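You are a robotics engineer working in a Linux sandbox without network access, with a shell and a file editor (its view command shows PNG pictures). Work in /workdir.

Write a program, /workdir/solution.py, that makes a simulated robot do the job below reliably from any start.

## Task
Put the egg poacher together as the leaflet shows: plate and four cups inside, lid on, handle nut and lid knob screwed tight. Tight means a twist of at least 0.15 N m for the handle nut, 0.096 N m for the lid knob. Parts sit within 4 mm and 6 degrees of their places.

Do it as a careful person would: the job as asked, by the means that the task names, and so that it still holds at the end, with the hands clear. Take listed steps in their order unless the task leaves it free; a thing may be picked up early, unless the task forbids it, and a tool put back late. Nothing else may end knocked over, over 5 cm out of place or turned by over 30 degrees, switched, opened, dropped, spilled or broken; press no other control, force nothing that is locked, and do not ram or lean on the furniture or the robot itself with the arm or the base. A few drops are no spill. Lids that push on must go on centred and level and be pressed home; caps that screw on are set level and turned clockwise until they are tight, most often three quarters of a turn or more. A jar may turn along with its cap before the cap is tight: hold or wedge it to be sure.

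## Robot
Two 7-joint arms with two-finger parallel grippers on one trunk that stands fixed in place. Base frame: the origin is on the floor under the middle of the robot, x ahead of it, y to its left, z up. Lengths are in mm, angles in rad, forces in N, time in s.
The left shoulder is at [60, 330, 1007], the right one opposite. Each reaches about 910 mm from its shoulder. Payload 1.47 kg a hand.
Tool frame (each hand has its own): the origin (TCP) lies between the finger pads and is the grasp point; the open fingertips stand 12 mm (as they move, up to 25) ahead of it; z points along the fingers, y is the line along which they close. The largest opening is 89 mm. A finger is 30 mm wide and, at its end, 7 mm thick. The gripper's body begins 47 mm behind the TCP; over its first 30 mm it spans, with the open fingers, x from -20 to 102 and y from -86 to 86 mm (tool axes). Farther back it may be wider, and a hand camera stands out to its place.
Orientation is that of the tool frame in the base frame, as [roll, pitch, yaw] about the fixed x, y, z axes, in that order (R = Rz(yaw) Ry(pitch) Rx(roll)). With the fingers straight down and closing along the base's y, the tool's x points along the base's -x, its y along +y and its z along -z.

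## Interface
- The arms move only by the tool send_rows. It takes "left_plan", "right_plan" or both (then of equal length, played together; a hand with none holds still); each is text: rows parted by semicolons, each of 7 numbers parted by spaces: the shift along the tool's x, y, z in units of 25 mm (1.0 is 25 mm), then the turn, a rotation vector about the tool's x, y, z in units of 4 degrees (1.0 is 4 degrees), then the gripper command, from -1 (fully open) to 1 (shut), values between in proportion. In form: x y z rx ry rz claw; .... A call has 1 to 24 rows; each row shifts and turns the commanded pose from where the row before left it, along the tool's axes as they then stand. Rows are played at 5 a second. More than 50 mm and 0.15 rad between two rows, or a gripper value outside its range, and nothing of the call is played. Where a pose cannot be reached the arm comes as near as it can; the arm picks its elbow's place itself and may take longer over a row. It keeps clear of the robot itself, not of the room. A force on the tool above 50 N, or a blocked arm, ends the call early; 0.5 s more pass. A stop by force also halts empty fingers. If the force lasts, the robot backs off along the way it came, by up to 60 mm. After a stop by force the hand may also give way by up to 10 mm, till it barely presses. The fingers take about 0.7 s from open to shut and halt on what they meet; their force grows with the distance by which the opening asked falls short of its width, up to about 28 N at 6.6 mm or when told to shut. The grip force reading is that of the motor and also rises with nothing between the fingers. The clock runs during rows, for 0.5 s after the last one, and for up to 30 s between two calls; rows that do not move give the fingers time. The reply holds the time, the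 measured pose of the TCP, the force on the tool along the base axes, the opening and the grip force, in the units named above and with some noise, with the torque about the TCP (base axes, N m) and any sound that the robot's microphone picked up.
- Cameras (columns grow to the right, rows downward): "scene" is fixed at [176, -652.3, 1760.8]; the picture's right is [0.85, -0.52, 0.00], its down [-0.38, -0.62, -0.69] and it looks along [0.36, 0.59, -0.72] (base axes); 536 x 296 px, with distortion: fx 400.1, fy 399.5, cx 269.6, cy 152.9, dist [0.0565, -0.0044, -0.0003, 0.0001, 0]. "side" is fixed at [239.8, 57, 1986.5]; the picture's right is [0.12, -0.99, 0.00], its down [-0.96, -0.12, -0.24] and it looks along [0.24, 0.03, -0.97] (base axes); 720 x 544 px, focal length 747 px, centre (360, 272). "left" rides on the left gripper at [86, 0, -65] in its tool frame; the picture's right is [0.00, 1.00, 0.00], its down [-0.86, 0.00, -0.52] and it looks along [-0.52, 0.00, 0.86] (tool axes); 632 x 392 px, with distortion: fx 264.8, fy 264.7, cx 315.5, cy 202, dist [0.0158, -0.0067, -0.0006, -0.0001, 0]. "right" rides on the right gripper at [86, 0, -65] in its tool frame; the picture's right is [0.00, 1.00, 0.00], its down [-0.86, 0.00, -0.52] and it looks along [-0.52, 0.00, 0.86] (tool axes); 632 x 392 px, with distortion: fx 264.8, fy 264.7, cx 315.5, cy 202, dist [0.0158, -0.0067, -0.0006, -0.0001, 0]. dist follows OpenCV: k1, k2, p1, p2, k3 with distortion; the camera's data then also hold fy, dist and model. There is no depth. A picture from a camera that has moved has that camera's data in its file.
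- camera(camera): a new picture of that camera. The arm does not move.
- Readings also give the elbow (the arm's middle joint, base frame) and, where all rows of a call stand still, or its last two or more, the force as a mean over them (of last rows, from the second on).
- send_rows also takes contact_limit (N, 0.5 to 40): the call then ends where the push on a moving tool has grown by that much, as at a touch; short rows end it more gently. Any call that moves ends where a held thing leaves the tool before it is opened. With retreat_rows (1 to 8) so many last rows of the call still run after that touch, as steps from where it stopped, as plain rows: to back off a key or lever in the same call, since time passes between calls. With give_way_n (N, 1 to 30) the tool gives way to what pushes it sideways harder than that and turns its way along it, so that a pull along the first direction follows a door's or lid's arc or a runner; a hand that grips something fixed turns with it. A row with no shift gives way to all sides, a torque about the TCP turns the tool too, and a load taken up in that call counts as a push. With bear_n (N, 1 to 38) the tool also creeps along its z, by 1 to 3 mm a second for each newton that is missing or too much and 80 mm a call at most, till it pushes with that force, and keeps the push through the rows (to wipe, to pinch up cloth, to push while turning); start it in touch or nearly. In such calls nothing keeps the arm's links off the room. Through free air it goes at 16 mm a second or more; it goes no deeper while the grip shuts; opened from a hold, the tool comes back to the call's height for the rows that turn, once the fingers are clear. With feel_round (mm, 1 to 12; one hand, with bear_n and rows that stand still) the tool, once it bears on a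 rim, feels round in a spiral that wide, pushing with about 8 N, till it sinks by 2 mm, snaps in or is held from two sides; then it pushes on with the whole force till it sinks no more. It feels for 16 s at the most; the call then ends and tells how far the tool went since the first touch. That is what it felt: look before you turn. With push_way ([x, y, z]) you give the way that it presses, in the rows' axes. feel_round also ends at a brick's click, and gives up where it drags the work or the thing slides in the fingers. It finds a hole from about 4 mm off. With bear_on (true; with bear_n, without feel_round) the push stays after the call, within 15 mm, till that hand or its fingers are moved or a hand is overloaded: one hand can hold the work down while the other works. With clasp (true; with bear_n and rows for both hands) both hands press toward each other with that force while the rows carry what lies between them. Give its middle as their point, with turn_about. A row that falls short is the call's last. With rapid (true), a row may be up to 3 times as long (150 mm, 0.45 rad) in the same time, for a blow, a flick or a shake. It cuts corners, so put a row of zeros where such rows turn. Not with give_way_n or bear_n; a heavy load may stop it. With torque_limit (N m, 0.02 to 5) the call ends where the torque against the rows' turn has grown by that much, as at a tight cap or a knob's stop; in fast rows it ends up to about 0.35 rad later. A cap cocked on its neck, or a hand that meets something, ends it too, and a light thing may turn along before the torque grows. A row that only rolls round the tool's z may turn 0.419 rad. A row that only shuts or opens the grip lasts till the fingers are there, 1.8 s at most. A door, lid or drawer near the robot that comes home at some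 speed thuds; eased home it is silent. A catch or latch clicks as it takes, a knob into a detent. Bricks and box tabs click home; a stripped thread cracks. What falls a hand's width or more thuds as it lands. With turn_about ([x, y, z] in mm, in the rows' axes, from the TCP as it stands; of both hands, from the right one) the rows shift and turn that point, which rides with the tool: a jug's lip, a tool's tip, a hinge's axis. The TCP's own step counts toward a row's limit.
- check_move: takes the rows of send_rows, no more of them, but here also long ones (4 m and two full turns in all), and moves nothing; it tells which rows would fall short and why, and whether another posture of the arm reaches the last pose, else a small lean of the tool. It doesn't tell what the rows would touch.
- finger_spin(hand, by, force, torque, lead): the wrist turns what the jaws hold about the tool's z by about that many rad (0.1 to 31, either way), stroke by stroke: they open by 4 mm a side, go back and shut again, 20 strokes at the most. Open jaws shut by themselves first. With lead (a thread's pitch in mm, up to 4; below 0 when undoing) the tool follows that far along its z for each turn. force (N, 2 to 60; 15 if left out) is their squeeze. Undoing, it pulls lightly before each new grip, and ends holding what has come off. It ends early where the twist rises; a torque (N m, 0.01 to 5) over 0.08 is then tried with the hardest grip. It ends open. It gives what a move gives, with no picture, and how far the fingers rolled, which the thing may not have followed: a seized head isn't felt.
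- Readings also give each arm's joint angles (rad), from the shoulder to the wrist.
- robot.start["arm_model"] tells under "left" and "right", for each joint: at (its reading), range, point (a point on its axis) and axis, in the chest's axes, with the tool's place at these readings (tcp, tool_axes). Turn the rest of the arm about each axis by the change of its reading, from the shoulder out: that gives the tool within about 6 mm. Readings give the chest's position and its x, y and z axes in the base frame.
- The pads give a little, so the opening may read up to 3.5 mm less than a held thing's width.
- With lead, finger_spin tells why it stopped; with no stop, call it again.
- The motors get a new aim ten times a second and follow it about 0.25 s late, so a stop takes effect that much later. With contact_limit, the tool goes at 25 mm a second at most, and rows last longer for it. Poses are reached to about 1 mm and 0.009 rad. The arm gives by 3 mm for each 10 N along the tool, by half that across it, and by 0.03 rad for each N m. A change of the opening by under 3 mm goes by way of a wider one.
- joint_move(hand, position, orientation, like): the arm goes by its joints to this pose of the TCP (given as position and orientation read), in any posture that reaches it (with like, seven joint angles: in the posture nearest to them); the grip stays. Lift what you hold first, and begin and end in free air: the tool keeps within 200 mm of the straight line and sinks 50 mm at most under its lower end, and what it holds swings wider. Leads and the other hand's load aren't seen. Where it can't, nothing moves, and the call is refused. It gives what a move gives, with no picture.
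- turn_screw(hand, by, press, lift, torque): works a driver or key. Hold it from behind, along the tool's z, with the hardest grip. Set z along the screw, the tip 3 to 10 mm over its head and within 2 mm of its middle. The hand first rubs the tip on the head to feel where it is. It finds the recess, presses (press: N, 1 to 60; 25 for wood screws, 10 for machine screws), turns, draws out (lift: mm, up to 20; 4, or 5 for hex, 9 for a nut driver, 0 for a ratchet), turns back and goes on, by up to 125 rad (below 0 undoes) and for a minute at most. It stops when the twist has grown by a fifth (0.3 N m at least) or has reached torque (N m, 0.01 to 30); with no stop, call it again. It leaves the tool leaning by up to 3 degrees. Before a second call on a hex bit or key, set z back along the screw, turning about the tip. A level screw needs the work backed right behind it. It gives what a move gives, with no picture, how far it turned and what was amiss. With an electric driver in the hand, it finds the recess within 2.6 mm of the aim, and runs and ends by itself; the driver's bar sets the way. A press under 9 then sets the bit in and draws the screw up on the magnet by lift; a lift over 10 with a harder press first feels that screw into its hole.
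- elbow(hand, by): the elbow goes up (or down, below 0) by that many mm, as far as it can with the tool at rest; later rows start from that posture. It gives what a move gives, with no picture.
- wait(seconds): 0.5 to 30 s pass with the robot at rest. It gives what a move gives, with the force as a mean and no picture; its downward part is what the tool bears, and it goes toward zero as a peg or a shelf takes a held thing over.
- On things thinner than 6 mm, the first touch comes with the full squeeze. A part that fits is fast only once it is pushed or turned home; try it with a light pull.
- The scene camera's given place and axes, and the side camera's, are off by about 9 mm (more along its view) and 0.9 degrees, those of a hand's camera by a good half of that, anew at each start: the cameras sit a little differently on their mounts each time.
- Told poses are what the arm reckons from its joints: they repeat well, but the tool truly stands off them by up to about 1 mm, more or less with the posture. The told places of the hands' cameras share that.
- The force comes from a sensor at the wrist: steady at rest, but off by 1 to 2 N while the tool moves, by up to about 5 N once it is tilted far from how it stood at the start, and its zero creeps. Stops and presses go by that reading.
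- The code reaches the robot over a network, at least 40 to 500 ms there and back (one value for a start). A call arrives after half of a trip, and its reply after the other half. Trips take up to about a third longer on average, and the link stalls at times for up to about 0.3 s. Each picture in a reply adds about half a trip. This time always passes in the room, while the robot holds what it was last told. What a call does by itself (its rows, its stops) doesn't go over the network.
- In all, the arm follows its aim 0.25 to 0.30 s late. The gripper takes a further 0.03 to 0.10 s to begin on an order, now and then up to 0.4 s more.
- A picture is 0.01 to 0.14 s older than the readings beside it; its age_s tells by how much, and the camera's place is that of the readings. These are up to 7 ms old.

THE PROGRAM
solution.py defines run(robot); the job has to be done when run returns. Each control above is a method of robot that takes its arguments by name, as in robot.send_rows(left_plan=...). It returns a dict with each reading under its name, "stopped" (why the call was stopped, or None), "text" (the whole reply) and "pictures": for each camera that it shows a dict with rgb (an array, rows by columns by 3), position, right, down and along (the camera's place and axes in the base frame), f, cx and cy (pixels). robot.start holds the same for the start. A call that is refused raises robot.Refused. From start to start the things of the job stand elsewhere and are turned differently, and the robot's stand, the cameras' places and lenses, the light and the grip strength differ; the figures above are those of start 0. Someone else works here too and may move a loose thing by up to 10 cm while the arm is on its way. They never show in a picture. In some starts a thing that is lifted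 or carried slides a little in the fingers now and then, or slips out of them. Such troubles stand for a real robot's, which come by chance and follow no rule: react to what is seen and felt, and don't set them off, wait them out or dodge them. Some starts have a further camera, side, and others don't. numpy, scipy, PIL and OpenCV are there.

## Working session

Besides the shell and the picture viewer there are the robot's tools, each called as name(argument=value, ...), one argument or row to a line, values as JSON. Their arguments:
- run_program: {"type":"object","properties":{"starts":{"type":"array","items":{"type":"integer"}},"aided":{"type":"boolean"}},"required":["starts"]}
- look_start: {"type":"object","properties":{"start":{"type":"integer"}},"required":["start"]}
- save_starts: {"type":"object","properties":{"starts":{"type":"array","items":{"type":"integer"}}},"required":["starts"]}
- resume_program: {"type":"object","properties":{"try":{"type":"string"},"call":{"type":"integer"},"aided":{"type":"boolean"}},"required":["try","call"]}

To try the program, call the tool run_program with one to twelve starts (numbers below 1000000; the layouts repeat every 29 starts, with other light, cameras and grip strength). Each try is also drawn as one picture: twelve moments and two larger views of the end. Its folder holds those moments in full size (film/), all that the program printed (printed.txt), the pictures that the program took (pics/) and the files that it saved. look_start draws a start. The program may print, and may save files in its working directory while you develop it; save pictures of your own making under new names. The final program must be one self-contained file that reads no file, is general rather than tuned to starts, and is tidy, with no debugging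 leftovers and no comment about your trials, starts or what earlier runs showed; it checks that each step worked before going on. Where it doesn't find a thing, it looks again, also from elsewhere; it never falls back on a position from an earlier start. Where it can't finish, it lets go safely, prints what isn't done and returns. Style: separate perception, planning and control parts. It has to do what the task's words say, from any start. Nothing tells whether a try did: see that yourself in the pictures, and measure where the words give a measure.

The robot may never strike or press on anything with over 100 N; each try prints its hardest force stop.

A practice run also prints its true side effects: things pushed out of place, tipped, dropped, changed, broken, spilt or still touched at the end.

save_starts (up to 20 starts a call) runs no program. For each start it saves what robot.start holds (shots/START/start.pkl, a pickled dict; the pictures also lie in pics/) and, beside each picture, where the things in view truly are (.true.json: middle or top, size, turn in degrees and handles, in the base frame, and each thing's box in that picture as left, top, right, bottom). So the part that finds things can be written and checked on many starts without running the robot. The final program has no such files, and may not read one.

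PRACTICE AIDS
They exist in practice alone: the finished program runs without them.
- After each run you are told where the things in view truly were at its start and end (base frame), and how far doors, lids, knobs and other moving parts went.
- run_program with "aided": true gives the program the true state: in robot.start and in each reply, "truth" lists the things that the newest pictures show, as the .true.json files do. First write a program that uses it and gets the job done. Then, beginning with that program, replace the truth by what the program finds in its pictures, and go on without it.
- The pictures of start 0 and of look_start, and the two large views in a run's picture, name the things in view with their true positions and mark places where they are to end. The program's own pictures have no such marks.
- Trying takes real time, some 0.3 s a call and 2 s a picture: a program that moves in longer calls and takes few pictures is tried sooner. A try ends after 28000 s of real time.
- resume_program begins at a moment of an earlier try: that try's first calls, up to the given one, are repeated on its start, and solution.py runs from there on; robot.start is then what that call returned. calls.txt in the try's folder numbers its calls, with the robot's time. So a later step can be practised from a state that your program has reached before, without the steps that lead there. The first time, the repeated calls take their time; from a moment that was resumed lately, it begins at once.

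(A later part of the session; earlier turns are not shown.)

```bash
cd /workdir/dev; cat parts/30_control.py parts/32_look.py parts/34_skills.py
```

```text
class Trouble(Exception):
    """A step did not work out."""


class Link:
    """The robot with its newest readings."""

    def __init__(self, robot):
        self.robot, self.readings = robot, dict(robot.start)

    def call(self, control, **arguments):
        try:
            reply = getattr(self.robot, control)(**arguments)
        except self.robot.Refused as refusal:
            raise Trouble(f"{control} was refused: {refusal}") from refusal
        self.readings.update(reply)
        return reply


class Arm:
    """Moves one arm and its gripper."""

    FULL_OPENING = 89.0

    def __init__(self, link, side):
        self.link, self.side = link, side
        chest = Pose(link.readings["chest position"], np.array(link.readings["chest axes"]).T)
        self.chain = Kinematics(link.readings["arm_model"][side], chest)
        self.offset, self.mount = np.zeros(3), np.zeros(6)
        self.aim, self.asked_opening, self.grip = self.pose, self.FULL_OPENING, None
        self.first_pose = self.pose
        self.outward = np.sign(self.chain.shoulder[1]) * Y
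        self.home = Pose(390 * X + 520 * self.outward + 1040 * Z, tool_axes(0))

    def _reading(self, name):
        return np.array(self.link.readings[f"{self.side}_{name}"], float)

    @property
    def pose(self):
        return Pose(self._reading("position") + self.offset,
                    Rotation.from_euler("xyz", self._reading("orientation")).as_matrix())

    opening = property(lambda self: float(self._reading("opening")))
    force = property(lambda self: self._reading("ft_force"))
    torque = property(lambda self: self._reading("wrist_torque"))
    at_home = property(lambda self: norm(self.pose.p - self.home.p) < 20)
    tangled = property(lambda self: abs(self._reading("joint angles")[2]) > 1.3)
    stopped = property(lambda self: self.link.readings["stopped"])

    def _rows(self, poses):
        claw = np.clip(1 - 2 * self.asked_opening / self.FULL_OPENING, -1, 1)
        steps = [a.inverse() @ b for a, b in zip([self.aim] + poses, poses)]
        return ";".join(" ".join(f"{v:.5f}" for v in (*step.p / 25, *rotvec(step.R) / (4 * DEG), claw))
                        for step in steps)

    def can_follow(self, poses):
        rows = self._rows(poses[::-(len(poses) // 24 + 1)][::-1])
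        return "every row is in reach" in self.link.call("check_move", **{f"{self.side}_plan": rows})["text"]

    def play(self, poses, **options):
        """Sends the tool through the poses, one row each; tells whether it got to the last."""
        for i in range(0, len(poses), 24):
            batch = poses[i:i + 24]
            reply = self.link.call("send_rows", **{f"{self.side}_plan": self._rows(batch)}, **options)
            self.aim = batch[-1]
            if reply["stopped"] or "out of reach" in reply["text"]:
                self.aim = self.pose
                return False
        return True

    def through(self, waypoints, step=35.0, turn_step=0.14):
        """Poses, a row apart, along straight lines through the waypoints, with a pause at each."""
        poses = []
        for start, goal in zip([self.aim] + waypoints, waypoints):
            fine = [start] + self.chain.path(start, goal, 12)
            turn = 12 * max(a.angle_to(b) for a, b in zip(fine, fine[1:]))
            steps = int(np.ceil(max(norm(goal.p - start.p) / step, turn / turn_step, 1)))
            poses += self.chain.path(start, goal, steps) + [goal]
        return poses

    def move(self, goal, step=35.0, **options):
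        return self.play(self.through([goal], step), **options)

    def back_off(self, distance=HOVER):
        """Draws the hand back along its fingers."""
        self.play(self.through([self.aim.backed(20), self.chain.drawn_in(self.aim.backed(distance))], step=12))

    def settle(self, goal, tolerance=0.4, tries=4):
        """Works off the joints' dead band until the measured pose is the goal."""
        for _ in range(tries):
            miss, turn = goal.p - self.pose.p, rotvec(goal.R @ self.pose.R.T)
            if norm(miss[:2]) < tolerance and abs(miss[2]) < 1 and norm(turn) < 0.4 * DEG:
                break
            self.play([self.aim.shifted(0.8 * miss).turned(0.6 * turn)])

    def jump(self, goal):
        """Goes by the joints into the preferred posture for a pose high above the work."""
        angles = self.chain.posture(goal)
        if angles is None:
            raise Trouble(f"the {self.side} arm has no posture for a pose")
        self.link.call("joint_move", hand=self.side, position=(goal.p - self.offset).tolist(), like=angles.tolist(),
                       orientation=Rotation.from_matrix(goal.R).as_euler("xyz").tolist())
        self.aim = self.pose

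    def set_opening(self, opening):
        self.asked_opening = opening
        self.play([self.aim])
        return self.opening

    def spin(self, **arguments):
        """Rolls what the jaws hold; gives how far they rolled and why they stopped, if they did."""
        reply = self.link.call("finger_spin", hand=self.side, **arguments)
        self.aim, self.asked_opening = self.pose, self.opening
        return reply["fingers rolled"], reply["stopped"]

    def view(self):
        """Takes a picture, and ties the arm's readings to the frame its camera's place is told in."""
        view = View(self.link.call("camera", camera=self.side)["pictures"][self.side], self.opening, self.mount)
        correction = (view.tool.p - self.pose.p) * (0.4 if self.offset.any() else 1)
        self.offset, self.aim = self.offset + correction, self.aim.shifted(correction)
        return view
class Mover:
    """Takes the arms across the scene, with the idle one out of the way."""

    def __init__(self, scene, arms):
        self.scene, self.arms = scene, arms

    def travel(self, arm, goal, alone=True):
        for other in self.arms:
            if alone and other is not arm:
                self.go_home(other)
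        if not arm.can_follow(arm.through(route(self.scene, arm, goal))):
            self.untangle(arm)
        for attempt in range(4):
            nearly_there = attempt and norm(arm.pose.p - goal.p) < 10
            arm.play(arm.through([goal] if nearly_there else route(self.scene, arm, goal)))
            self.check_load(arm)
            if arm.stopped:
                raise Trouble(f"the {arm.side} arm was stopped on its way")
            if norm(arm.pose.p - goal.p) < 2.5 and arm.pose.angle_to(goal) < 1.5 * DEG:
                return
            arm.aim = arm.pose
        raise Trouble(f"the {arm.side} arm did not get where it was sent")

    def untangle(self, arm):
        """Brings an arm whose elbow has wandered round back into its preferred posture."""
        arm.move(arm.chain.drawn_in(arm.aim.at_height(arm.home.p[2])))
        for _ in range(2):
            self.check_load(arm)
            with contextlib.suppress(Trouble):
                arm.jump(arm.home)
                break
            arm.move(arm.home)
        self.check_load(arm)

    def go_home(self, arm):
        if not arm.at_home:
            self.travel(arm, arm.home, alone=False)

    def check_load(self, arm):
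        for thing in self.scene.riders(arm):
            if arm.opening < arm.grip.hold.width - 4.5:
                thing.attach(None)
                thing.pose = thing.pose.shifted(min(self.scene.without(thing).relief().shortfall(thing.points), 0) * Z)
                raise Trouble(f"the {thing.part.name} slipped out of the fingers")


def calibrate_camera(arm, rough_board):
    """Turns the hand over the board's end to measure how its camera sits; gives the views and the board's pose."""
    for shift in (-50 * X + 300 * arm.outward, -90 * X + 340 * arm.outward, -70 * X + 200 * arm.outward):
        place, views = rough_board.p + shift + 250 * Z, []
        for twist in np.array([-130, -45, 45, 130]) * DEG:
            arm.move(Pose(place, tool_axes(arm.chain.bearing(place) + twist)))
            views.append(arm.view())
        arm.mount, board, misses = calibrate(views, rough_board)
        if (abs(misses) < 1).sum() > max(150, 0.6 * len(misses)):
            return views, board
    raise Trouble("the board was not found")


def survey(arms):
    """Looks over the counter with both hands."""
    views, boards, looking_down = [], [], tool_axes(0, lean_towards(X, 31 * DEG))
    for arm in arms:
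        arm.move(arm.aim.at_height(1130))
    for arm in arms:
        arm.jump(Pose(610 * X + 290 * arm.outward + 1220 * Z, looking_down) @ Pose(-CAMERA_ON_TOOL.p))
        arm.play([arm.aim])
        views.append(arm.view())
    rough_board = find_board(views)
    for arm, overview in zip(arms, views[:]):
        round_views, board = calibrate_camera(arm, rough_board)
        overview.remount(arm.mount)
        arm.move(arm.home)
        views += round_views
        boards.append(board)
    return read_scene(views, Pose.upright(np.mean([board.p for board in boards], 0), np.mean([board.yaw for board in boards])))


class Lookout:
    """Takes the cameras to where they are needed, and keeps the scene up to date."""

    def __init__(self, scene, arms, mover):
        self.scene, self.arms, self.mover = scene, arms, mover
        self.assembly_seen_by, self.searches = None, 0

    def _views(self, arm, target, subjects, distance, count):
        views, screen = [], Screen(self.scene.without(*subjects).points)
        arm.asked_opening = arm.FULL_OPENING
        for tool in viewpoints(self.scene, arm, target, screen, distance, count):
            self.mover.travel(arm, tool)
            views.append(arm.view())
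        return views

    def _look_closely(self, thing):
        """Follows a loose thing up from where it was last seen until it is in the middle of the views."""
        part = thing.part
        for _ in range(3):
            expected = thing.middle
            target = thing.pose @ (30 * X) if part is HANDLE else expected
            views = self._views(nearest_arm(self.arms, target), target, [thing], 140 + 0.8 * part.box[1, 1], 3)
            fit = refind(views, self.scene, thing) if views else None
            if fit is None:
                return False
            thing.pose = fit.pose
            if level_distance(thing.middle, expected) < 35:
                return True
        return False

    def _search(self, thing):
        """Looks over the whole counter, each time from elsewhere; gives poses where a closer look may find the thing."""
        self.searches += 1
        views, others = [], self.scene.without(thing)
        for arm, (x, y) in itertools.product(self.arms, ((-140, 340), (60, 170))):
            target = self.scene.board.p + x * X + y * arm.outward + 70 * towards(2.4 * self.searches)
            views += self._views(arm, target, self.scene.things, 330, 2)
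        views = unobstructed(views, self.scene, thing)
        fits = [fit_at(views, thing.part, place, others)
                for place in likely_places(views, thing.part, others, self.scene.middle, WHOLE_COUNTER, 3)]
        poses = [fit.pose for fit in fits if convincing(fit, 0.15) and not others.has(thing.part, fit.pose)]
        return poses + [Pose(self.scene.the(PAN).middle - thing.part.middle * X)]

    def locate(self, thing):
        """Finds how a loose thing lies, also if it has been moved or has fallen."""
        if self._look_closely(thing):
            return
        for _ in range(2):
            for thing.pose in self._search(thing):
                if self._look_closely(thing):
                    return
        raise Trouble(f"the {thing.part.name} was not found")

    def confirm(self, arm, thing, spread):
        """Checks in one picture that a thing is still there, and corrects its pose."""
        fit = track([arm.view()], self.scene, thing, spread)
        if fit.count > 30:
            if not convincing(fit):
                raise Trouble(f"the {thing.part.name} is not where it was")
            thing.pose = fit.pose

    def in_hand(self, arm, thing):
        """Measures how a thing sits between the fingers; gives the view."""
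        view = arm.view()
        fit = track_in_hand(view, self.scene, thing, Pose(thing.pose @ arm.grip.centre, arm.pose.R))
        if fit.score < 0.18:
            raise Trouble(f"the {thing.part.name} has shifted too far in the fingers")
        thing.pose = fit.pose
        return view

    def confirm_assembly(self, view):
        fit = assembly_fit([view], self.scene, (1, 1, 0.3, 0, 0, 0.5)).search().polish()
        if fit.count > 150 and fit.score < 0.12:
            raise Trouble("the pan is not where it was")

    def measure_assembly(self, arm, target):
        """Measures where the pan stands, with a close look at that point of it; gives the views."""
        pan = self.scene.the(PAN)
        local = pan.pose.inverse() @ target
        for distance in (185, 300, 185, 185):
            target = pan.pose @ local
            views = self._views(arm, target, [pan] + self.scene.riders(pan), distance, 3)
            fit = refind_assembly(views, self.scene)
            if fit.score > 0.2:
                pan.pose = fit.pose
                if distance < 200 and level_distance(pan.pose @ local, target) < 40:
                    self.assembly_seen_by = arm
                    return views
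        raise Trouble("the pan was not found")
class Hands:
    """Picks things up, puts them down, seats them and screws them on."""

    PECKS = np.vstack([0 * X, 1.3 * towards(full_circle(6)), 2.6 * towards(full_circle(10))])

    def __init__(self, scene, mover, lookout):
        self.scene, self.mover, self.lookout = scene, mover, lookout

    def approach(self, thing, plan, alone=True):
        """Brings the open fingers round a thing, looking twice on the way that it is still there."""
        arm, grip, handed = plan.arm, plan.grip, isinstance(thing.host, Arm)
        arm.asked_opening = grip.hold.width + plan.gap
        self.mover.travel(arm, (thing.pose @ grip.pose).backed(HOVER), alone and not handed)
        for back in (12, 0):
            self.lookout.confirm(arm, thing, np.full(6, 1.5) if handed else (1.5, 1.5, 0.2, 0.3, 0.3, 1.5))
            tool = (thing.pose @ grip.pose).backed(back)
            if not arm.move(tool, step=5 if back else 2, contact_limit=4):
                arm.move(arm.aim.backed(1.0))
                if norm(arm.pose.p - tool.p) > 4:
                    raise Trouble(f"the hand met something on its way to the {thing.part.name}")
        arm.settle(tool.at_height(arm.aim.p[2]))

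    def _shut(self, thing, plan):
        hold = plan.grip.hold
        if abs(plan.arm.set_opening(max(hold.width - hold.squeeze, 0)) - hold.width) > 4:
            plan.arm.set_opening(hold.width + plan.gap)
            raise Trouble(f"the fingers did not close on the {thing.part.name}")

    def grasp(self, thing, plan):
        arm, grip = plan.arm, plan.grip
        self.approach(thing, plan)
        self._shut(thing, plan)
        arm.grip = grip
        thing.attach(arm)
        thing.local = thing.local.shifted((FINGER_OFFSET - thing.local @ grip.centre) * Y)

    def pick(self, thing, plan):
        self.grasp(thing, plan)
        plan.arm.move(plan.arm.chain.drawn_in(plan.arm.aim.shifted(25 * Z)), step=8)

    def release(self, arm, thing, pose, host=None):
        """Lets go of a thing, which is then expected at that pose."""
        thing.host = host
        thing.pose = pose
        arm.set_opening(arm.grip.hold.width + 7)

    def put_down(self, arm, thing, goal):
        tool = goal @ arm.grip.pose
        self.mover.travel(arm, tool.shifted(20 * Z))
        arm.move(tool.shifted(-4 * Z), step=1.5, contact_limit=3)
        self.mover.check_load(arm)
        self.release(arm, thing, goal)
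        arm.back_off()

    def hand_over(self, thing, giving, taking):
        self.pick(thing, giving)
        self.mover.travel(giving.arm, giving.goal @ giving.grip.pose)
        self.lookout.in_hand(giving.arm, thing)
        self.mover.travel(taking.arm, (thing.pose @ taking.grip.pose).backed(2 * HOVER), alone=False)
        self.grasp(thing, taking)
        giving.arm.set_opening(giving.grip.hold.width + 16)
        giving.arm.back_off(2 * HOVER)

    def slide(self, thing, plan):
        self.grasp(thing, plan)
        plan.arm.move(plan.arm.aim.shifted((plan.goal.p - thing.pose.p) * [1, 1, 0]), step=4, contact_limit=15)
        self.release(plan.arm, thing, Pose.upright(thing.pose.p, thing.pose.yaw).at_height(plan.goal.p[2]))
        plan.arm.back_off()

    def seat(self, thing, plan, step):
        """Brings a held thing over its seat and lowers it in, trying beside the spot where it catches."""
        arm = plan.arm
        self.mover.travel(arm, (plan.goal @ plan.grip.pose).shifted(step.hover * Z))
        self.lookout.confirm_assembly(self.lookout.in_hand(arm, thing))
        tool = plan.goal @ thing.local.inverse()
        if step.thread:
            tool = plan.goal @ Pose(R=plan.grip.pose.R) @ Pose(-thing.local.p)
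        height = step.entry + 1
        for nudge in self.PECKS:
            above = tool.shifted(nudge + (height + 2.5) * Z)
            arm.play(arm.through([arm.aim.at_height(max(arm.aim.p[2], above.p[2])), above], step=5))
            arm.settle(above)
            if arm.move(arm.aim.at_height(tool.p[2] - 6), step=1.2, contact_limit=step.push):
                raise Trouble(f"the {thing.part.name} did not meet its seat")
            self.mover.check_load(arm)
            height = arm.pose.p[2] - tool.p[2]
            if height < step.slack:
                return
        raise Trouble(f"the {thing.part.name} would not go in")

    @contextlib.contextmanager
    def holding(self, thing, plan):
        """Keeps a thing still with one hand while the other one works on it."""
        try:
            self.approach(thing, plan, alone=False)
            self._shut(thing, plan)
            yield
        finally:
            plan.arm.set_opening(plan.grip.hold.width + plan.gap)
            plan.arm.back_off()

    def screw(self, thing, plan, step):
        """Runs a part that sits on its stud, between the open fingers, down the thread and tightens it."""
        arm, host = plan.arm, self.scene.the(step.host)
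        self._centre_on(thing, plan)
        thing.pose = thing.pose.at_height((host.pose @ step.seats[0]).p[2])
        left = 2 * np.pi * step.thread / THREAD_PITCH - 0.6
        while left > 0.3:
            rolled, stop = arm.spin(by=min(left, 20.0), lead=THREAD_PITCH, torque=0.08)
            left = 0 if stop else left - max(rolled, 1.0)
        tight_strokes = (twist for twist in self._strokes(thing, plan, step) if twist >= step.twist)
        proofs = list(itertools.islice(tight_strokes, 3))
        arm.set_opening(plan.grip.hold.width + 9)
        arm.aim = arm.pose
        if len(proofs) < 3:
            raise Trouble(f"the {thing.part.name} did not come tight")

    def _centre_on(self, thing, plan):
        """Sets the open fingers evenly round a part on its stud."""
        self.lookout.confirm(plan.arm, thing, (1, 1, 0.2, 0.3, 0.3, 0))
        tool = Pose(thing.pose.p + plan.grip.pose.p[2] * Z, tool_axes(plan.arm.aim.yaw)) @ Pose(-FINGER_OFFSET)
        plan.arm.move(tool, step=2)
        plan.arm.settle(tool)

    def _strokes(self, thing, plan, step):
        """Turns the part on in short strokes with the hardest grip; gives the twist at rest after each."""
        arm, pressing = plan.arm, {"bear_n": step.press} if step.press else {}
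        for _ in range(5):
            arm.set_opening(plan.grip.hold.width + 9)
            arm.aim = arm.pose
            arm.move(Pose(arm.aim.p, tool_axes(arm.chain.bearing(arm.aim.p) + 30 * DEG)))
            self._centre_on(thing, plan)
            idle = arm.torque[2]
            self._shut(thing, plan)
            for _ in range(15):
                arm.play(3 * [arm.aim] + 2 * [arm.aim @ Pose(R=rotation(10 * DEG * Z))], **pressing)
                yield arm.torque[2] - idle
```

```bash
cd /workdir/dev; cat parts/12_find.py parts/15_scene.py parts/16_track.py
```

```text
def template(part, yaw, step):
    """A part as seen from above, centred on its body: two channels of edges and one of colour."""
    half = step * np.ceil((norm(part.box - part.body.middle).max() + 15) / step)
    layers = np.zeros((int(2 * half / step) + 1,) * 2 + (3,), np.float32)
    pose = Pose.upright((half, half, 0), yaw) @ Pose(-part.body.middle)
    points, tangents = part.edges(part.middle + (1, 1, 3000))
    level = (abs(points[:, 2] - part.outline) < 8) & (abs(tangents[:, 2]) < 0.5)
    rows, columns, _ = np.int32(np.round(pose @ points[level] / step)).T
    np.add.at(layers[..., :2], (rows, columns), doubled((tangents[level] @ pose.R.T)[:, :2] * [1, -1]) / level.sum())
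    inside = cv2.fillConvexPoly(np.zeros(layers.shape[:2], np.uint8),
                                cv2.convexHull(np.int32(np.round(pose @ part.body.surface / step))[:, 1::-1].copy()), 1)
    around = abs(cv2.distanceTransform(1 - inside, cv2.DIST_L2, 3) * step - 10) < 5
    layers[..., 2] = inside / inside.sum() - around / around.sum()
    return layers


def likely_places(views, part, scene, near, reach, count):
    """Upright poses of the body's middle where the views look most like that part, the best first."""
    step = 2.5
    grid = Grid(near - reach, near + reach, step)
    colour = part.colour or (lambda rgb: np.zeros(rgb.shape[:2]))
    seen = grid.average(views, lambda rgb: np.dstack([widened(thin_edges(rgb), 1), colour(rgb)]),
                        scene.ground(grid.points()) + part.outline - part.box[0, 2])
    yaws = np.arange(0, part.period, 5 * DEG) if part in (HANDLE, PLATE) else [0.0]
    likeness = np.array([correlate(seen, template(part, yaw, step)).ravel() for yaw in yaws])
    points = grid.points().reshape(-1, 3)
    best = distinct_best(np.where(scene.may_hold(points), likeness.max(0), -1), points, count, part.body.span / 2)
    return [Pose.upright(points[i], yaws[likeness[:, i].argmax()]) for i in best]


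def spun(views, part, pose):
    """The poses, turned about the part's axis, at which its features show best."""
    if part.features is None:
        return [pose]
    radius = norm(np.cross(part.features.surface, part.axis)).max()
    poses = [pose @ Pose(R=rotation(part.axis * angle))
             for angle in np.linspace(0, part.period, int(part.period * radius / 2.5), endpoint=False)]
    scores = np.array([evidence(*match(views, part.features, p, 1)) for p in poses])
    peaks = np.flatnonzero((scores >= np.maximum(np.roll(scores, 1), np.roll(scores, -1))))
    return [poses[i] for i in sorted(peaks, key=lambda i: -scores[i])[:3] if scores[i] >= scores.max() - 0.4 * np.ptp(scores)]


def ways_up(part, tilts, yaw=0.0):
    """Poses with the body's middle at the origin, at each of the tilts in each of its directions."""
    return [Pose.upright(0 * X, yaw + turn) @ Pose(R=rotation(tilt * DEG * Y)) @ Pose(-part.body.middle)
            for tilt, count in tilts for turn in full_circle(count)]


def resting_poses(views, part, place, scene):
    """The likeliest ways for the part's body to lie on the counter near that place, and all level ones."""
    footprint, fits = place @ (1.2 * (part.body.surface - part.body.middle)), []
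    for height, pose in itertools.product(np.unique(scene.ground_with_ribs(footprint)), ways_up(part, part.tilts, place.yaw)):
        start = pose.shifted(place.at_height(height - (pose @ part.body.surface)[:, 2].min()).p)
        fit = Fit(views, part.body, start, (8, 8, 0, 0, 0, 2.5))
        fits.append(fit.scan((0, 1, 5), count=17) if part is HANDLE else fit.scan())
    fits.sort(key=lambda fit: -fit.evidence)
    return [fit.pose for rank, fit in enumerate(fits) if rank < 4 or stands_level(part, fit.pose)]


def perched_poses(views, part, near, scene):
    """The likeliest ways for the part's body to lie on or against other things near that point."""
    relief, coarse, found = scene.relief(), Shape(part.body.span / 22, *part.body.solids), []
    spots = Grid(near - 130, near + 130, min(part.body.span / 8, 5)).points().reshape(-1, 3)
    spots = spots[cKDTree(scene.points[:, :2]).query(spots[:, :2])[0] < part.span / 2]
    step, steepest = (18, 180) if part.body.span < 100 else (7, 49)
    tilts = ([(tilt, 60) for tilt in range(-steepest, steepest + 1, step)] if part is HANDLE else
             [(tilt, max(1, round(360 / step * np.sin(tilt * DEG)))) for tilt in range(0, steepest + 1, step)])
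    for pose in ways_up(part, tilts) if len(spots) else []:
        bulk = pose @ thinned(part.surface, 150) * (0.9, 0.9, 1)
        places = spots + np.outer((relief.under(spots[:, None] + bulk) - bulk[:, 2]).max(1), Z)
        if part.colour:
            body = places[:, None] + 0.8 * (pose @ thinned(part.body.surface, 12))
            shade = sum(part.colour(view.sample(view.rgb, view.project(body))).sum(1) for view in views)
            places = places[np.argsort(-shade)[:len(places) // 4 + 1]]
        total, count = np.zeros(len(places)), 30
        for view in views:
            points, tangents = coarse.edges(pose.shifted(near).inverse() @ view.camera.p)
            pixels = view.project(places[:, None] + pose @ points)
            normals = view.across(near + pose @ points, tangents @ pose.R.T)[1]
            total, count = total + edge_scores(view, pixels, normals, 2).sum(1), count + len(points)
        found += [(total[i] / count, pose.shifted(places[i])) for i in distinct_best(total, places, 3, 25)]
    found.sort(key=lambda entry: -entry[0])
    fits = [Fit(views, coarse, pose, (3, 3, 4, step / 2, step / 2, step / 2)).search((3, 2, 2, 1, 1, 0))
            for _, pose in itertools.islice((entry for entry in found if not scene.has(part, entry[1])), 40)]
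    return [fit.pose for fit in sorted(fits, key=lambda fit: -fit.evidence * scene.plausibility(part, fit.pose))[:4]]


def thinned(points, count):
    return points[np.random.default_rng(0).permutation(len(points))[:count]]


def distinct_best(scores, points, count, apart):
    """The indices of the best scores whose points are that far apart."""
    scores = scores.copy()
    for _ in range(count):
        best = scores.argmax()
        scores[level_distance(points, points[best]) < apart] = -np.inf
        yield best


def stands_level(part, pose):
    return abs(pose.R[2] @ part.axis) > 1 - 1e-9


def close_fits(views, part, guess):
    """Fits of the whole part, from a guess at how its body lies."""
    sway = min(5.0, 250 / part.body.span)
    spread = np.array([1.2, 1.2, 0.3, 0, 0, sway] if stands_level(part, guess) else [1.5, 1.5, 2, sway, sway, sway])
    pose = Fit(views, part.body, guess, spread).search().polish().pose
    if part is HANDLE:
        return [handle_fit(views, pose)]
    return [Fit(views, part, turned, np.r_[spread[:3], np.maximum(spread[3:] / 2, 4 * abs(turned.R @ part.axis))],
                Pose(pose @ part.body.middle)).search((1, 1, 0)).polish() for turned in spun(views, part, pose)]


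def handle_fit(views, rough):
    """Fits the handle from its steel eye outwards, as that shows more exactly than its wooden grip."""
    eyes = [Fit(views, HANDLE.features, rough @ Pose(R=rotation(roll * X)), (3, 4, 4, 5, 1.5, 1.5), rough).scan((0, 1, 2), count=13)
            for roll in full_circle(12) / 2]
    eyes = [fit.search().polish() for fit in sorted(eyes, key=lambda fit: -fit.evidence)[:4]]
    pose = max(eyes, key=lambda fit: fit.evidence).pose
    if chamfer_on_top(views, pose):
        pose = pose @ Pose(R=rotation(np.pi * X))
    return Fit(views, HANDLE, pose, (0.2, 0.2, 0.2, 0.7, 2, 2), pose).search((1, 1, 0)).polish()


def chamfer_on_top(views, pose):
    """Whether the handle is the other way up: its faces differ only in the chamfer that widens its hole below."""
    votes, strip = 0.0, Grid((6, -5), (9.75, 5), 0.25)
    for view, face in itertools.product(views, (1, -1)):
        facing = face * pose.z @ unit(view.camera.p - pose.p)
        points = pose @ np.array([strip.points(7.5 * face) @ rotation(Z * angle) for angle in full_circle(4)])
        if facing > 0.35 and view.sees(points[:, 0, 0]).all():
            shades = np.sqrt(view.sample(view.rgb, view.project(points)) + 10)
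            steps = norm(np.median(np.diff(shades, axis=1), 2)) + 1e-6
            half_widths = steps @ strip.xy[1:, 0, 0] / steps.sum(1)
            votes += face * facing ** 2 * np.clip(half_widths.mean() - 7.55, -0.3, 0.3)
    return votes > 0


def identify(views, part, guesses, scene):
    """The best fit of a part, from guesses at how its body lies."""
    fits = [(fit, 1.12 if stands_level(part, guess) else 1) for guess in guesses for fit in close_fits(views, part, guess)]
    return max(fits, key=lambda entry: entry[1] * merit(entry[0], scene))[0]


def merit(fit, scene):
    return evidence(telling_score(fit), fit.count) * scene.plausibility(fit.shape, fit.pose)


def best_views(views, point, count=3):
    showing = [view for view in views if view.sees(point + 15 * towards(full_circle(4))).all()]
    return sorted(showing, key=lambda view: norm(view.camera.p - point))[:count]


def colour_share(views, part, pose):
    """How much of the part's colour the views show where its body would be; middling if they hardly show it."""
    points = pose @ part.body.surface
    shades = [part.colour(view.sample(view.rgb, view.project(points)))[view.sees(points)] for view in views]
    return np.concatenate(shades + [np.full(len(points) // 8, 0.3)]).mean()


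def telling_score(fit):
    """The score of a fitted part, marked down if its telltale edges fall short of the others."""
    centre, scores = fit.pose @ fit.shape.holds[0].centre, [np.full(20, fit.score)]
    for view, points, tangents in visible_edges(fit.views, fit.shape, fit.pose):
        scores.append(edge_scores(view, *view.across(points, tangents))[norm(points - centre) < fit.shape.telltale])
    return min(fit.score, 1.4 * np.concatenate(scores).mean())


def convincing(fit, least_score=0.2):
    """Whether a fitted part is really there."""
    part = fit.shape
    return telling_score(fit) > least_score and (part.colour is None or colour_share(fit.views, part, fit.pose) > 0.2)


def find_leaflet(views, board):
    """The leaflet's stand, searched for along the back of the board."""
    starts = [board @ Pose((BOARD_HALF[0] + x, y, -BOARD_THICKNESS)) for x in range(0, 80, 15) for y in range(-120, 121, 15)]
    starts.sort(key=lambda pose: -match(views, LEAFLET, pose, 3)[0])
    return max((Fit(views, LEAFLET, pose, (6, 6, 0, 0, 0, 0.5)).search((3, 2, 1, 0)) for pose in starts[:4]),
               key=lambda fit: fit.score)
class Thing:
    """A part and where it is: loose on the counter, or riding on a host (a thing or an arm)."""

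    def __init__(self, part, pose):
        self.part, self.host, self.local = part, None, pose

    @property
    def pose(self):
        return self.host.pose @ self.local if self.host else self.local

    @pose.setter
    def pose(self, pose):
        self.local = self.host.pose.inverse() @ pose if self.host else pose

    middle = property(lambda self: self.pose @ self.part.body.middle)
    points = property(lambda self: self.pose @ self.part.surface)

    def attach(self, host):
        pose, self.host = self.pose, host
        self.pose = pose


class Skyline:
    """The heights of a cloud of points over a floor, spread sideways by so many mm."""

    LOW, CELL = np.array([100, -1000]), 3
    GRID = Grid(LOW, (1300, 1000), CELL)

    def __init__(self, points, floor, spread):
        self.heights = np.full(self.GRID.xy.shape[:2], floor, np.float32)
        np.maximum.at(self.heights, self._cells(points), points[:, 2])
        self.heights = cv2.erode(cv2.dilate(self.heights, None, iterations=spread // self.CELL + 1), None)

    def _cells(self, points):
        return tuple(np.clip((points[..., k] - self.LOW[k]) / self.CELL + 0.5, 0, self.heights.shape[k] - 1).astype(int)
                     for k in (0, 1))

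    def under(self, points):
        return self.heights[self._cells(points)]

    def shortfall(self, points):
        """How far the points would have to rise to be above it."""
        return (self.under(points) - points[:, 2]).max()


class Screen:
    """Tells which lines of sight a cloud of points blocks."""

    LOW, CELL, SIZE = np.array([100, -1000, 650]), 6, (200, 334, 100)

    def __init__(self, points):
        self.filled = np.zeros(self.SIZE, bool)
        self.filled[self._cells(points)] = True

    def _cells(self, points):
        return tuple(np.clip((points - self.LOW) / self.CELL, 0, np.subtract(self.SIZE, 1)).astype(int).T)

    def hides(self, points, eye):
        sight = points[:, None] + np.arange(11, 180, 4)[:, None] * unit(eye - points)[:, None]
        return self.filled[self._cells(sight)].any(0)


class Scene:
    """The counter with the board, the leaflet and the things that have been found."""

    AREA = np.array([(-400, -590), (310, 590)])

    def __init__(self, board, leaflet):
        self.board, self.leaflet, self.things = board, leaflet, []
        self.middle = board @ np.append(self.AREA.mean(0), 0)
        stand = [leaflet @ (LEAFLET.surface * [1, 1, share]) for share in (1, 0.7, 0.4)]
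        self.fixtures = np.vstack(stand + [board @ rib.surface for rib in BOARD_RIBS])

    def all(self, part):
        return [thing for thing in self.things if thing.part is part]

    def the(self, part):
        return self.all(part)[0]

    def riders(self, host):
        """The things that ride on the host, and those that ride on them."""
        return [rider for thing in self.things if thing.host is host for rider in [thing] + self.riders(thing)]

    def without(self, *things):
        twin = copy.copy(self)
        twin.things = [thing for thing in self.things if thing not in things]
        return twin

    @property
    def points(self):
        return np.vstack([self.fixtures] + [thing.points for thing in self.things])

    def skyline(self, least_height):
        return Skyline(self.points, self.board.p[2] + least_height, 24)

    def relief(self, spread=0):
        """All that a thing could come to lie on."""
        return Skyline(self.points, self.ground(Skyline.GRID.points()), spread)

    def ground(self, points, margin=0.0):
        """The height of the board or the counter under the points, with the board taken that much larger."""
        on_board = (abs(self.board.inverse() @ points)[..., :2] < BOARD_HALF + margin).all(-1)
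        return self.board.p[2] - BOARD_THICKNESS * ~on_board

    def ground_with_ribs(self, points):
        local = self.board.inverse() @ points
        return self.ground(points) + sum(((local > rib.box[0]) & (local < rib.box[1]))[..., :2].all(-1) * rib.box[1, 2]
                                         for rib in BOARD_RIBS)

    def has(self, part, pose):
        """Whether a known thing of that part's colour is there already."""
        middle = pose @ part.body.middle
        return any(norm(thing.middle - middle) < (7 if thing.part is part else 20) or norm(thing.points - middle).min() < 7
                   for thing in self.things if part.colour and thing.part.colour is part.colour)

    def plausibility(self, part, pose):
        """1 for a part that would lie still like that; less if it would topple, float or be sunk in."""
        points = pose @ part.surface
        gaps = points[:, 2] - self.relief(3).under(points)
        off = max(gaps.min(), (self.ground(points, -4) - points[:, 2]).max(), 0)
        feet = cv2.convexHull(np.float32(points[gaps < max(gaps.min(), 0) + 2.5, :2]))
        steady = cv2.pointPolygonTest(feet, (pose @ part.body.middle)[:2], True) > -6
        return 0 if self.has(part, pose) else (1 if steady else 0.75) * (0.6 + 0.4 / (1 + (off / 3) ** 2))

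    def may_hold(self, points):
        """Whether the middle of a further thing could be over these points."""
        local = (self.board.inverse() @ points)[..., :2]
        free = ((local > self.AREA[0]) & (local < self.AREA[1])).all(-1)
        behind = self.leaflet.inverse() @ points
        free &= (behind[..., 0] < 0) | (abs(behind[..., 1]) > LEAFLET.box[1, 1])
        for thing in self.things:
            local = thing.pose.inverse() @ (points * [1, 1, 0] + thing.middle * Z)
            free &= (norm(local - np.clip(local, *thing.part.box)) > 5 if thing.part is HANDLE
                     else level_distance(points, thing.middle) > thing.part.body.box[1, 0] + 5)
        return free
SEARCH_ORDER = (PAN, PLATE, LID, CUP, HANDLE, KNOB, NUT)
WHOLE_COUNTER = np.array([355, 590, 0])


def fit_at(views, part, place, scene):
    """Identifies a part in those of the views that show its place best."""
    views = best_views(views, place.at_height(scene.ground(place.p) + part.box[1, 2]).p, 6 if part is PAN else 3) or views[:1]
    return identify(views, part, resting_poses(views, part, place, scene), scene)


def read_scene(views, board):
    """Everything on the counter, as views from high above show it."""
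    scene = Scene(board, find_leaflet(views, board).pose)
    for part in SEARCH_ORDER:
        count = len(PLATE_HOLES) if part is CUP else 1
        for place in likely_places(views, part, scene, scene.middle, WHOLE_COUNTER, count):
            scene.things.append(Thing(part, fit_at(views, part, place, scene).pose))
    return scene


def unobstructed(views, scene, *things):
    """The views, knowing that all but these things may stand in the way."""
    screen = Screen(scene.without(*things).points)
    return [view.behind(screen) for view in views]


def candidate_fits(views, scene, thing):
    """Fits of a loose thing where it was last seen, on the counter near there, on its seats and on other things."""
    part, near = thing.part, thing.middle
    yield identify(views, part, [thing.pose] + resting_poses(views, part, Pose.upright(near, thing.pose.yaw), scene), scene)
    for place in likely_places(views, part, scene, near, 170, 2):
        yield fit_at(views, part, place, scene)
    step = next(step for step in STEPS if step.part is part)
    seats = {tuple(seat.p): seat.shifted(step.thread / 2 * Z).turned(DEG * X) for seat in step.free_seats(scene)}
    yield identify(views, part, list(seats.values()), scene)
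    yield identify(views, part, [thing.pose] + perched_poses(views, part, near, scene), scene)


def refind(views, scene, thing):
    """The best fit of a loose thing at or near the place where it was last seen, or None."""
    others, fits = scene.without(thing), []
    for fit in candidate_fits(unobstructed(views, scene, thing), others, thing):
        if convincing(fit, 0.24) and not others.has(thing.part, fit.pose):
            fits.append(fit)
            if convincing(fit, 0.35) and fit.count > 120:
                break
    return max(fits, key=lambda fit: merit(fit, others), default=None)


def track(views, scene, thing, spread, frame=None):
    """Fits a thing again from about where it is thought to be."""
    return Fit(unobstructed(views, scene, thing), thing.part, thing.pose, spread, frame).search().polish()


def track_in_hand(view, scene, thing, pinch):
    """Fits a held thing, which may have slid and swung in the pinch (a frame with the tool's axes)."""
    slight = track([view], scene, thing, (1.5, 0.3, 1.5, 0.5, 3, 0.5), pinch)
    roll, fits = 5 if thing.part is CUP else 1, []
    for slide, angle in itertools.product((0, 5), np.arange(-30, 31, 15) * DEG):
        start = thing.pose.turned(pinch.y * angle, pinch.p).shifted(slide * pinch.z)
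        fits.append(Fit(slight.views, thing.part, start, (3, 0.4, 3, roll, 7, 3), pinch).search((3, 2, 2, 1, 1, 0)).polish())
    wide = max((fit for fit in fits if not fit.strayed), key=lambda fit: fit.evidence, default=slight)
    return wide if wide.evidence > 1.25 * slight.evidence + 6 and wide.score > slight.score else slight


def assembly_fit(views, scene, spread, pose=None):
    """A fit, not yet run, of the pan with all that is on it as one shape."""
    pan = scene.the(PAN)
    members = [pan] + scene.riders(pan)
    shape = Shape(3, *(solid.moved(pan.pose.inverse() @ member.pose) for member in members for solid in member.part.solids))
    return Fit(unobstructed(views, scene, *members), shape, pose or pan.pose, spread, Pose((pose or pan.pose).p))


def refind_assembly(views, scene):
    """The pose of the pan with all that is on it, also after it has been pushed or turned."""
    pan = scene.the(PAN)
    fits = [assembly_fit(views, scene, (4, 4, 0.4, 0, 0, 5)).scan(blur=2).scan((5,)).search().polish()]
    if fits[0].score < 0.27:
        others = scene.without(pan, *scene.riders(pan))
        for place in likely_places(views, PAN, others, pan.pose.p, 260, 2):
            wide = assembly_fit(views, scene, (2, 2, 0.4, 0, 0, 2))
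            poses = [Pose.upright(place.at_height(scene.ground(place.p, 60)).p, yaw) for yaw in full_circle(90)]
            pose = max(poses, key=lambda pose: evidence(*match(wide.views, wide.shape, pose, 2)))
            fits.append(assembly_fit(views, scene, (2, 2, 0.4, 0, 0, 2), pose).search().polish())
    return max(fits, key=lambda fit: fit.score)
```

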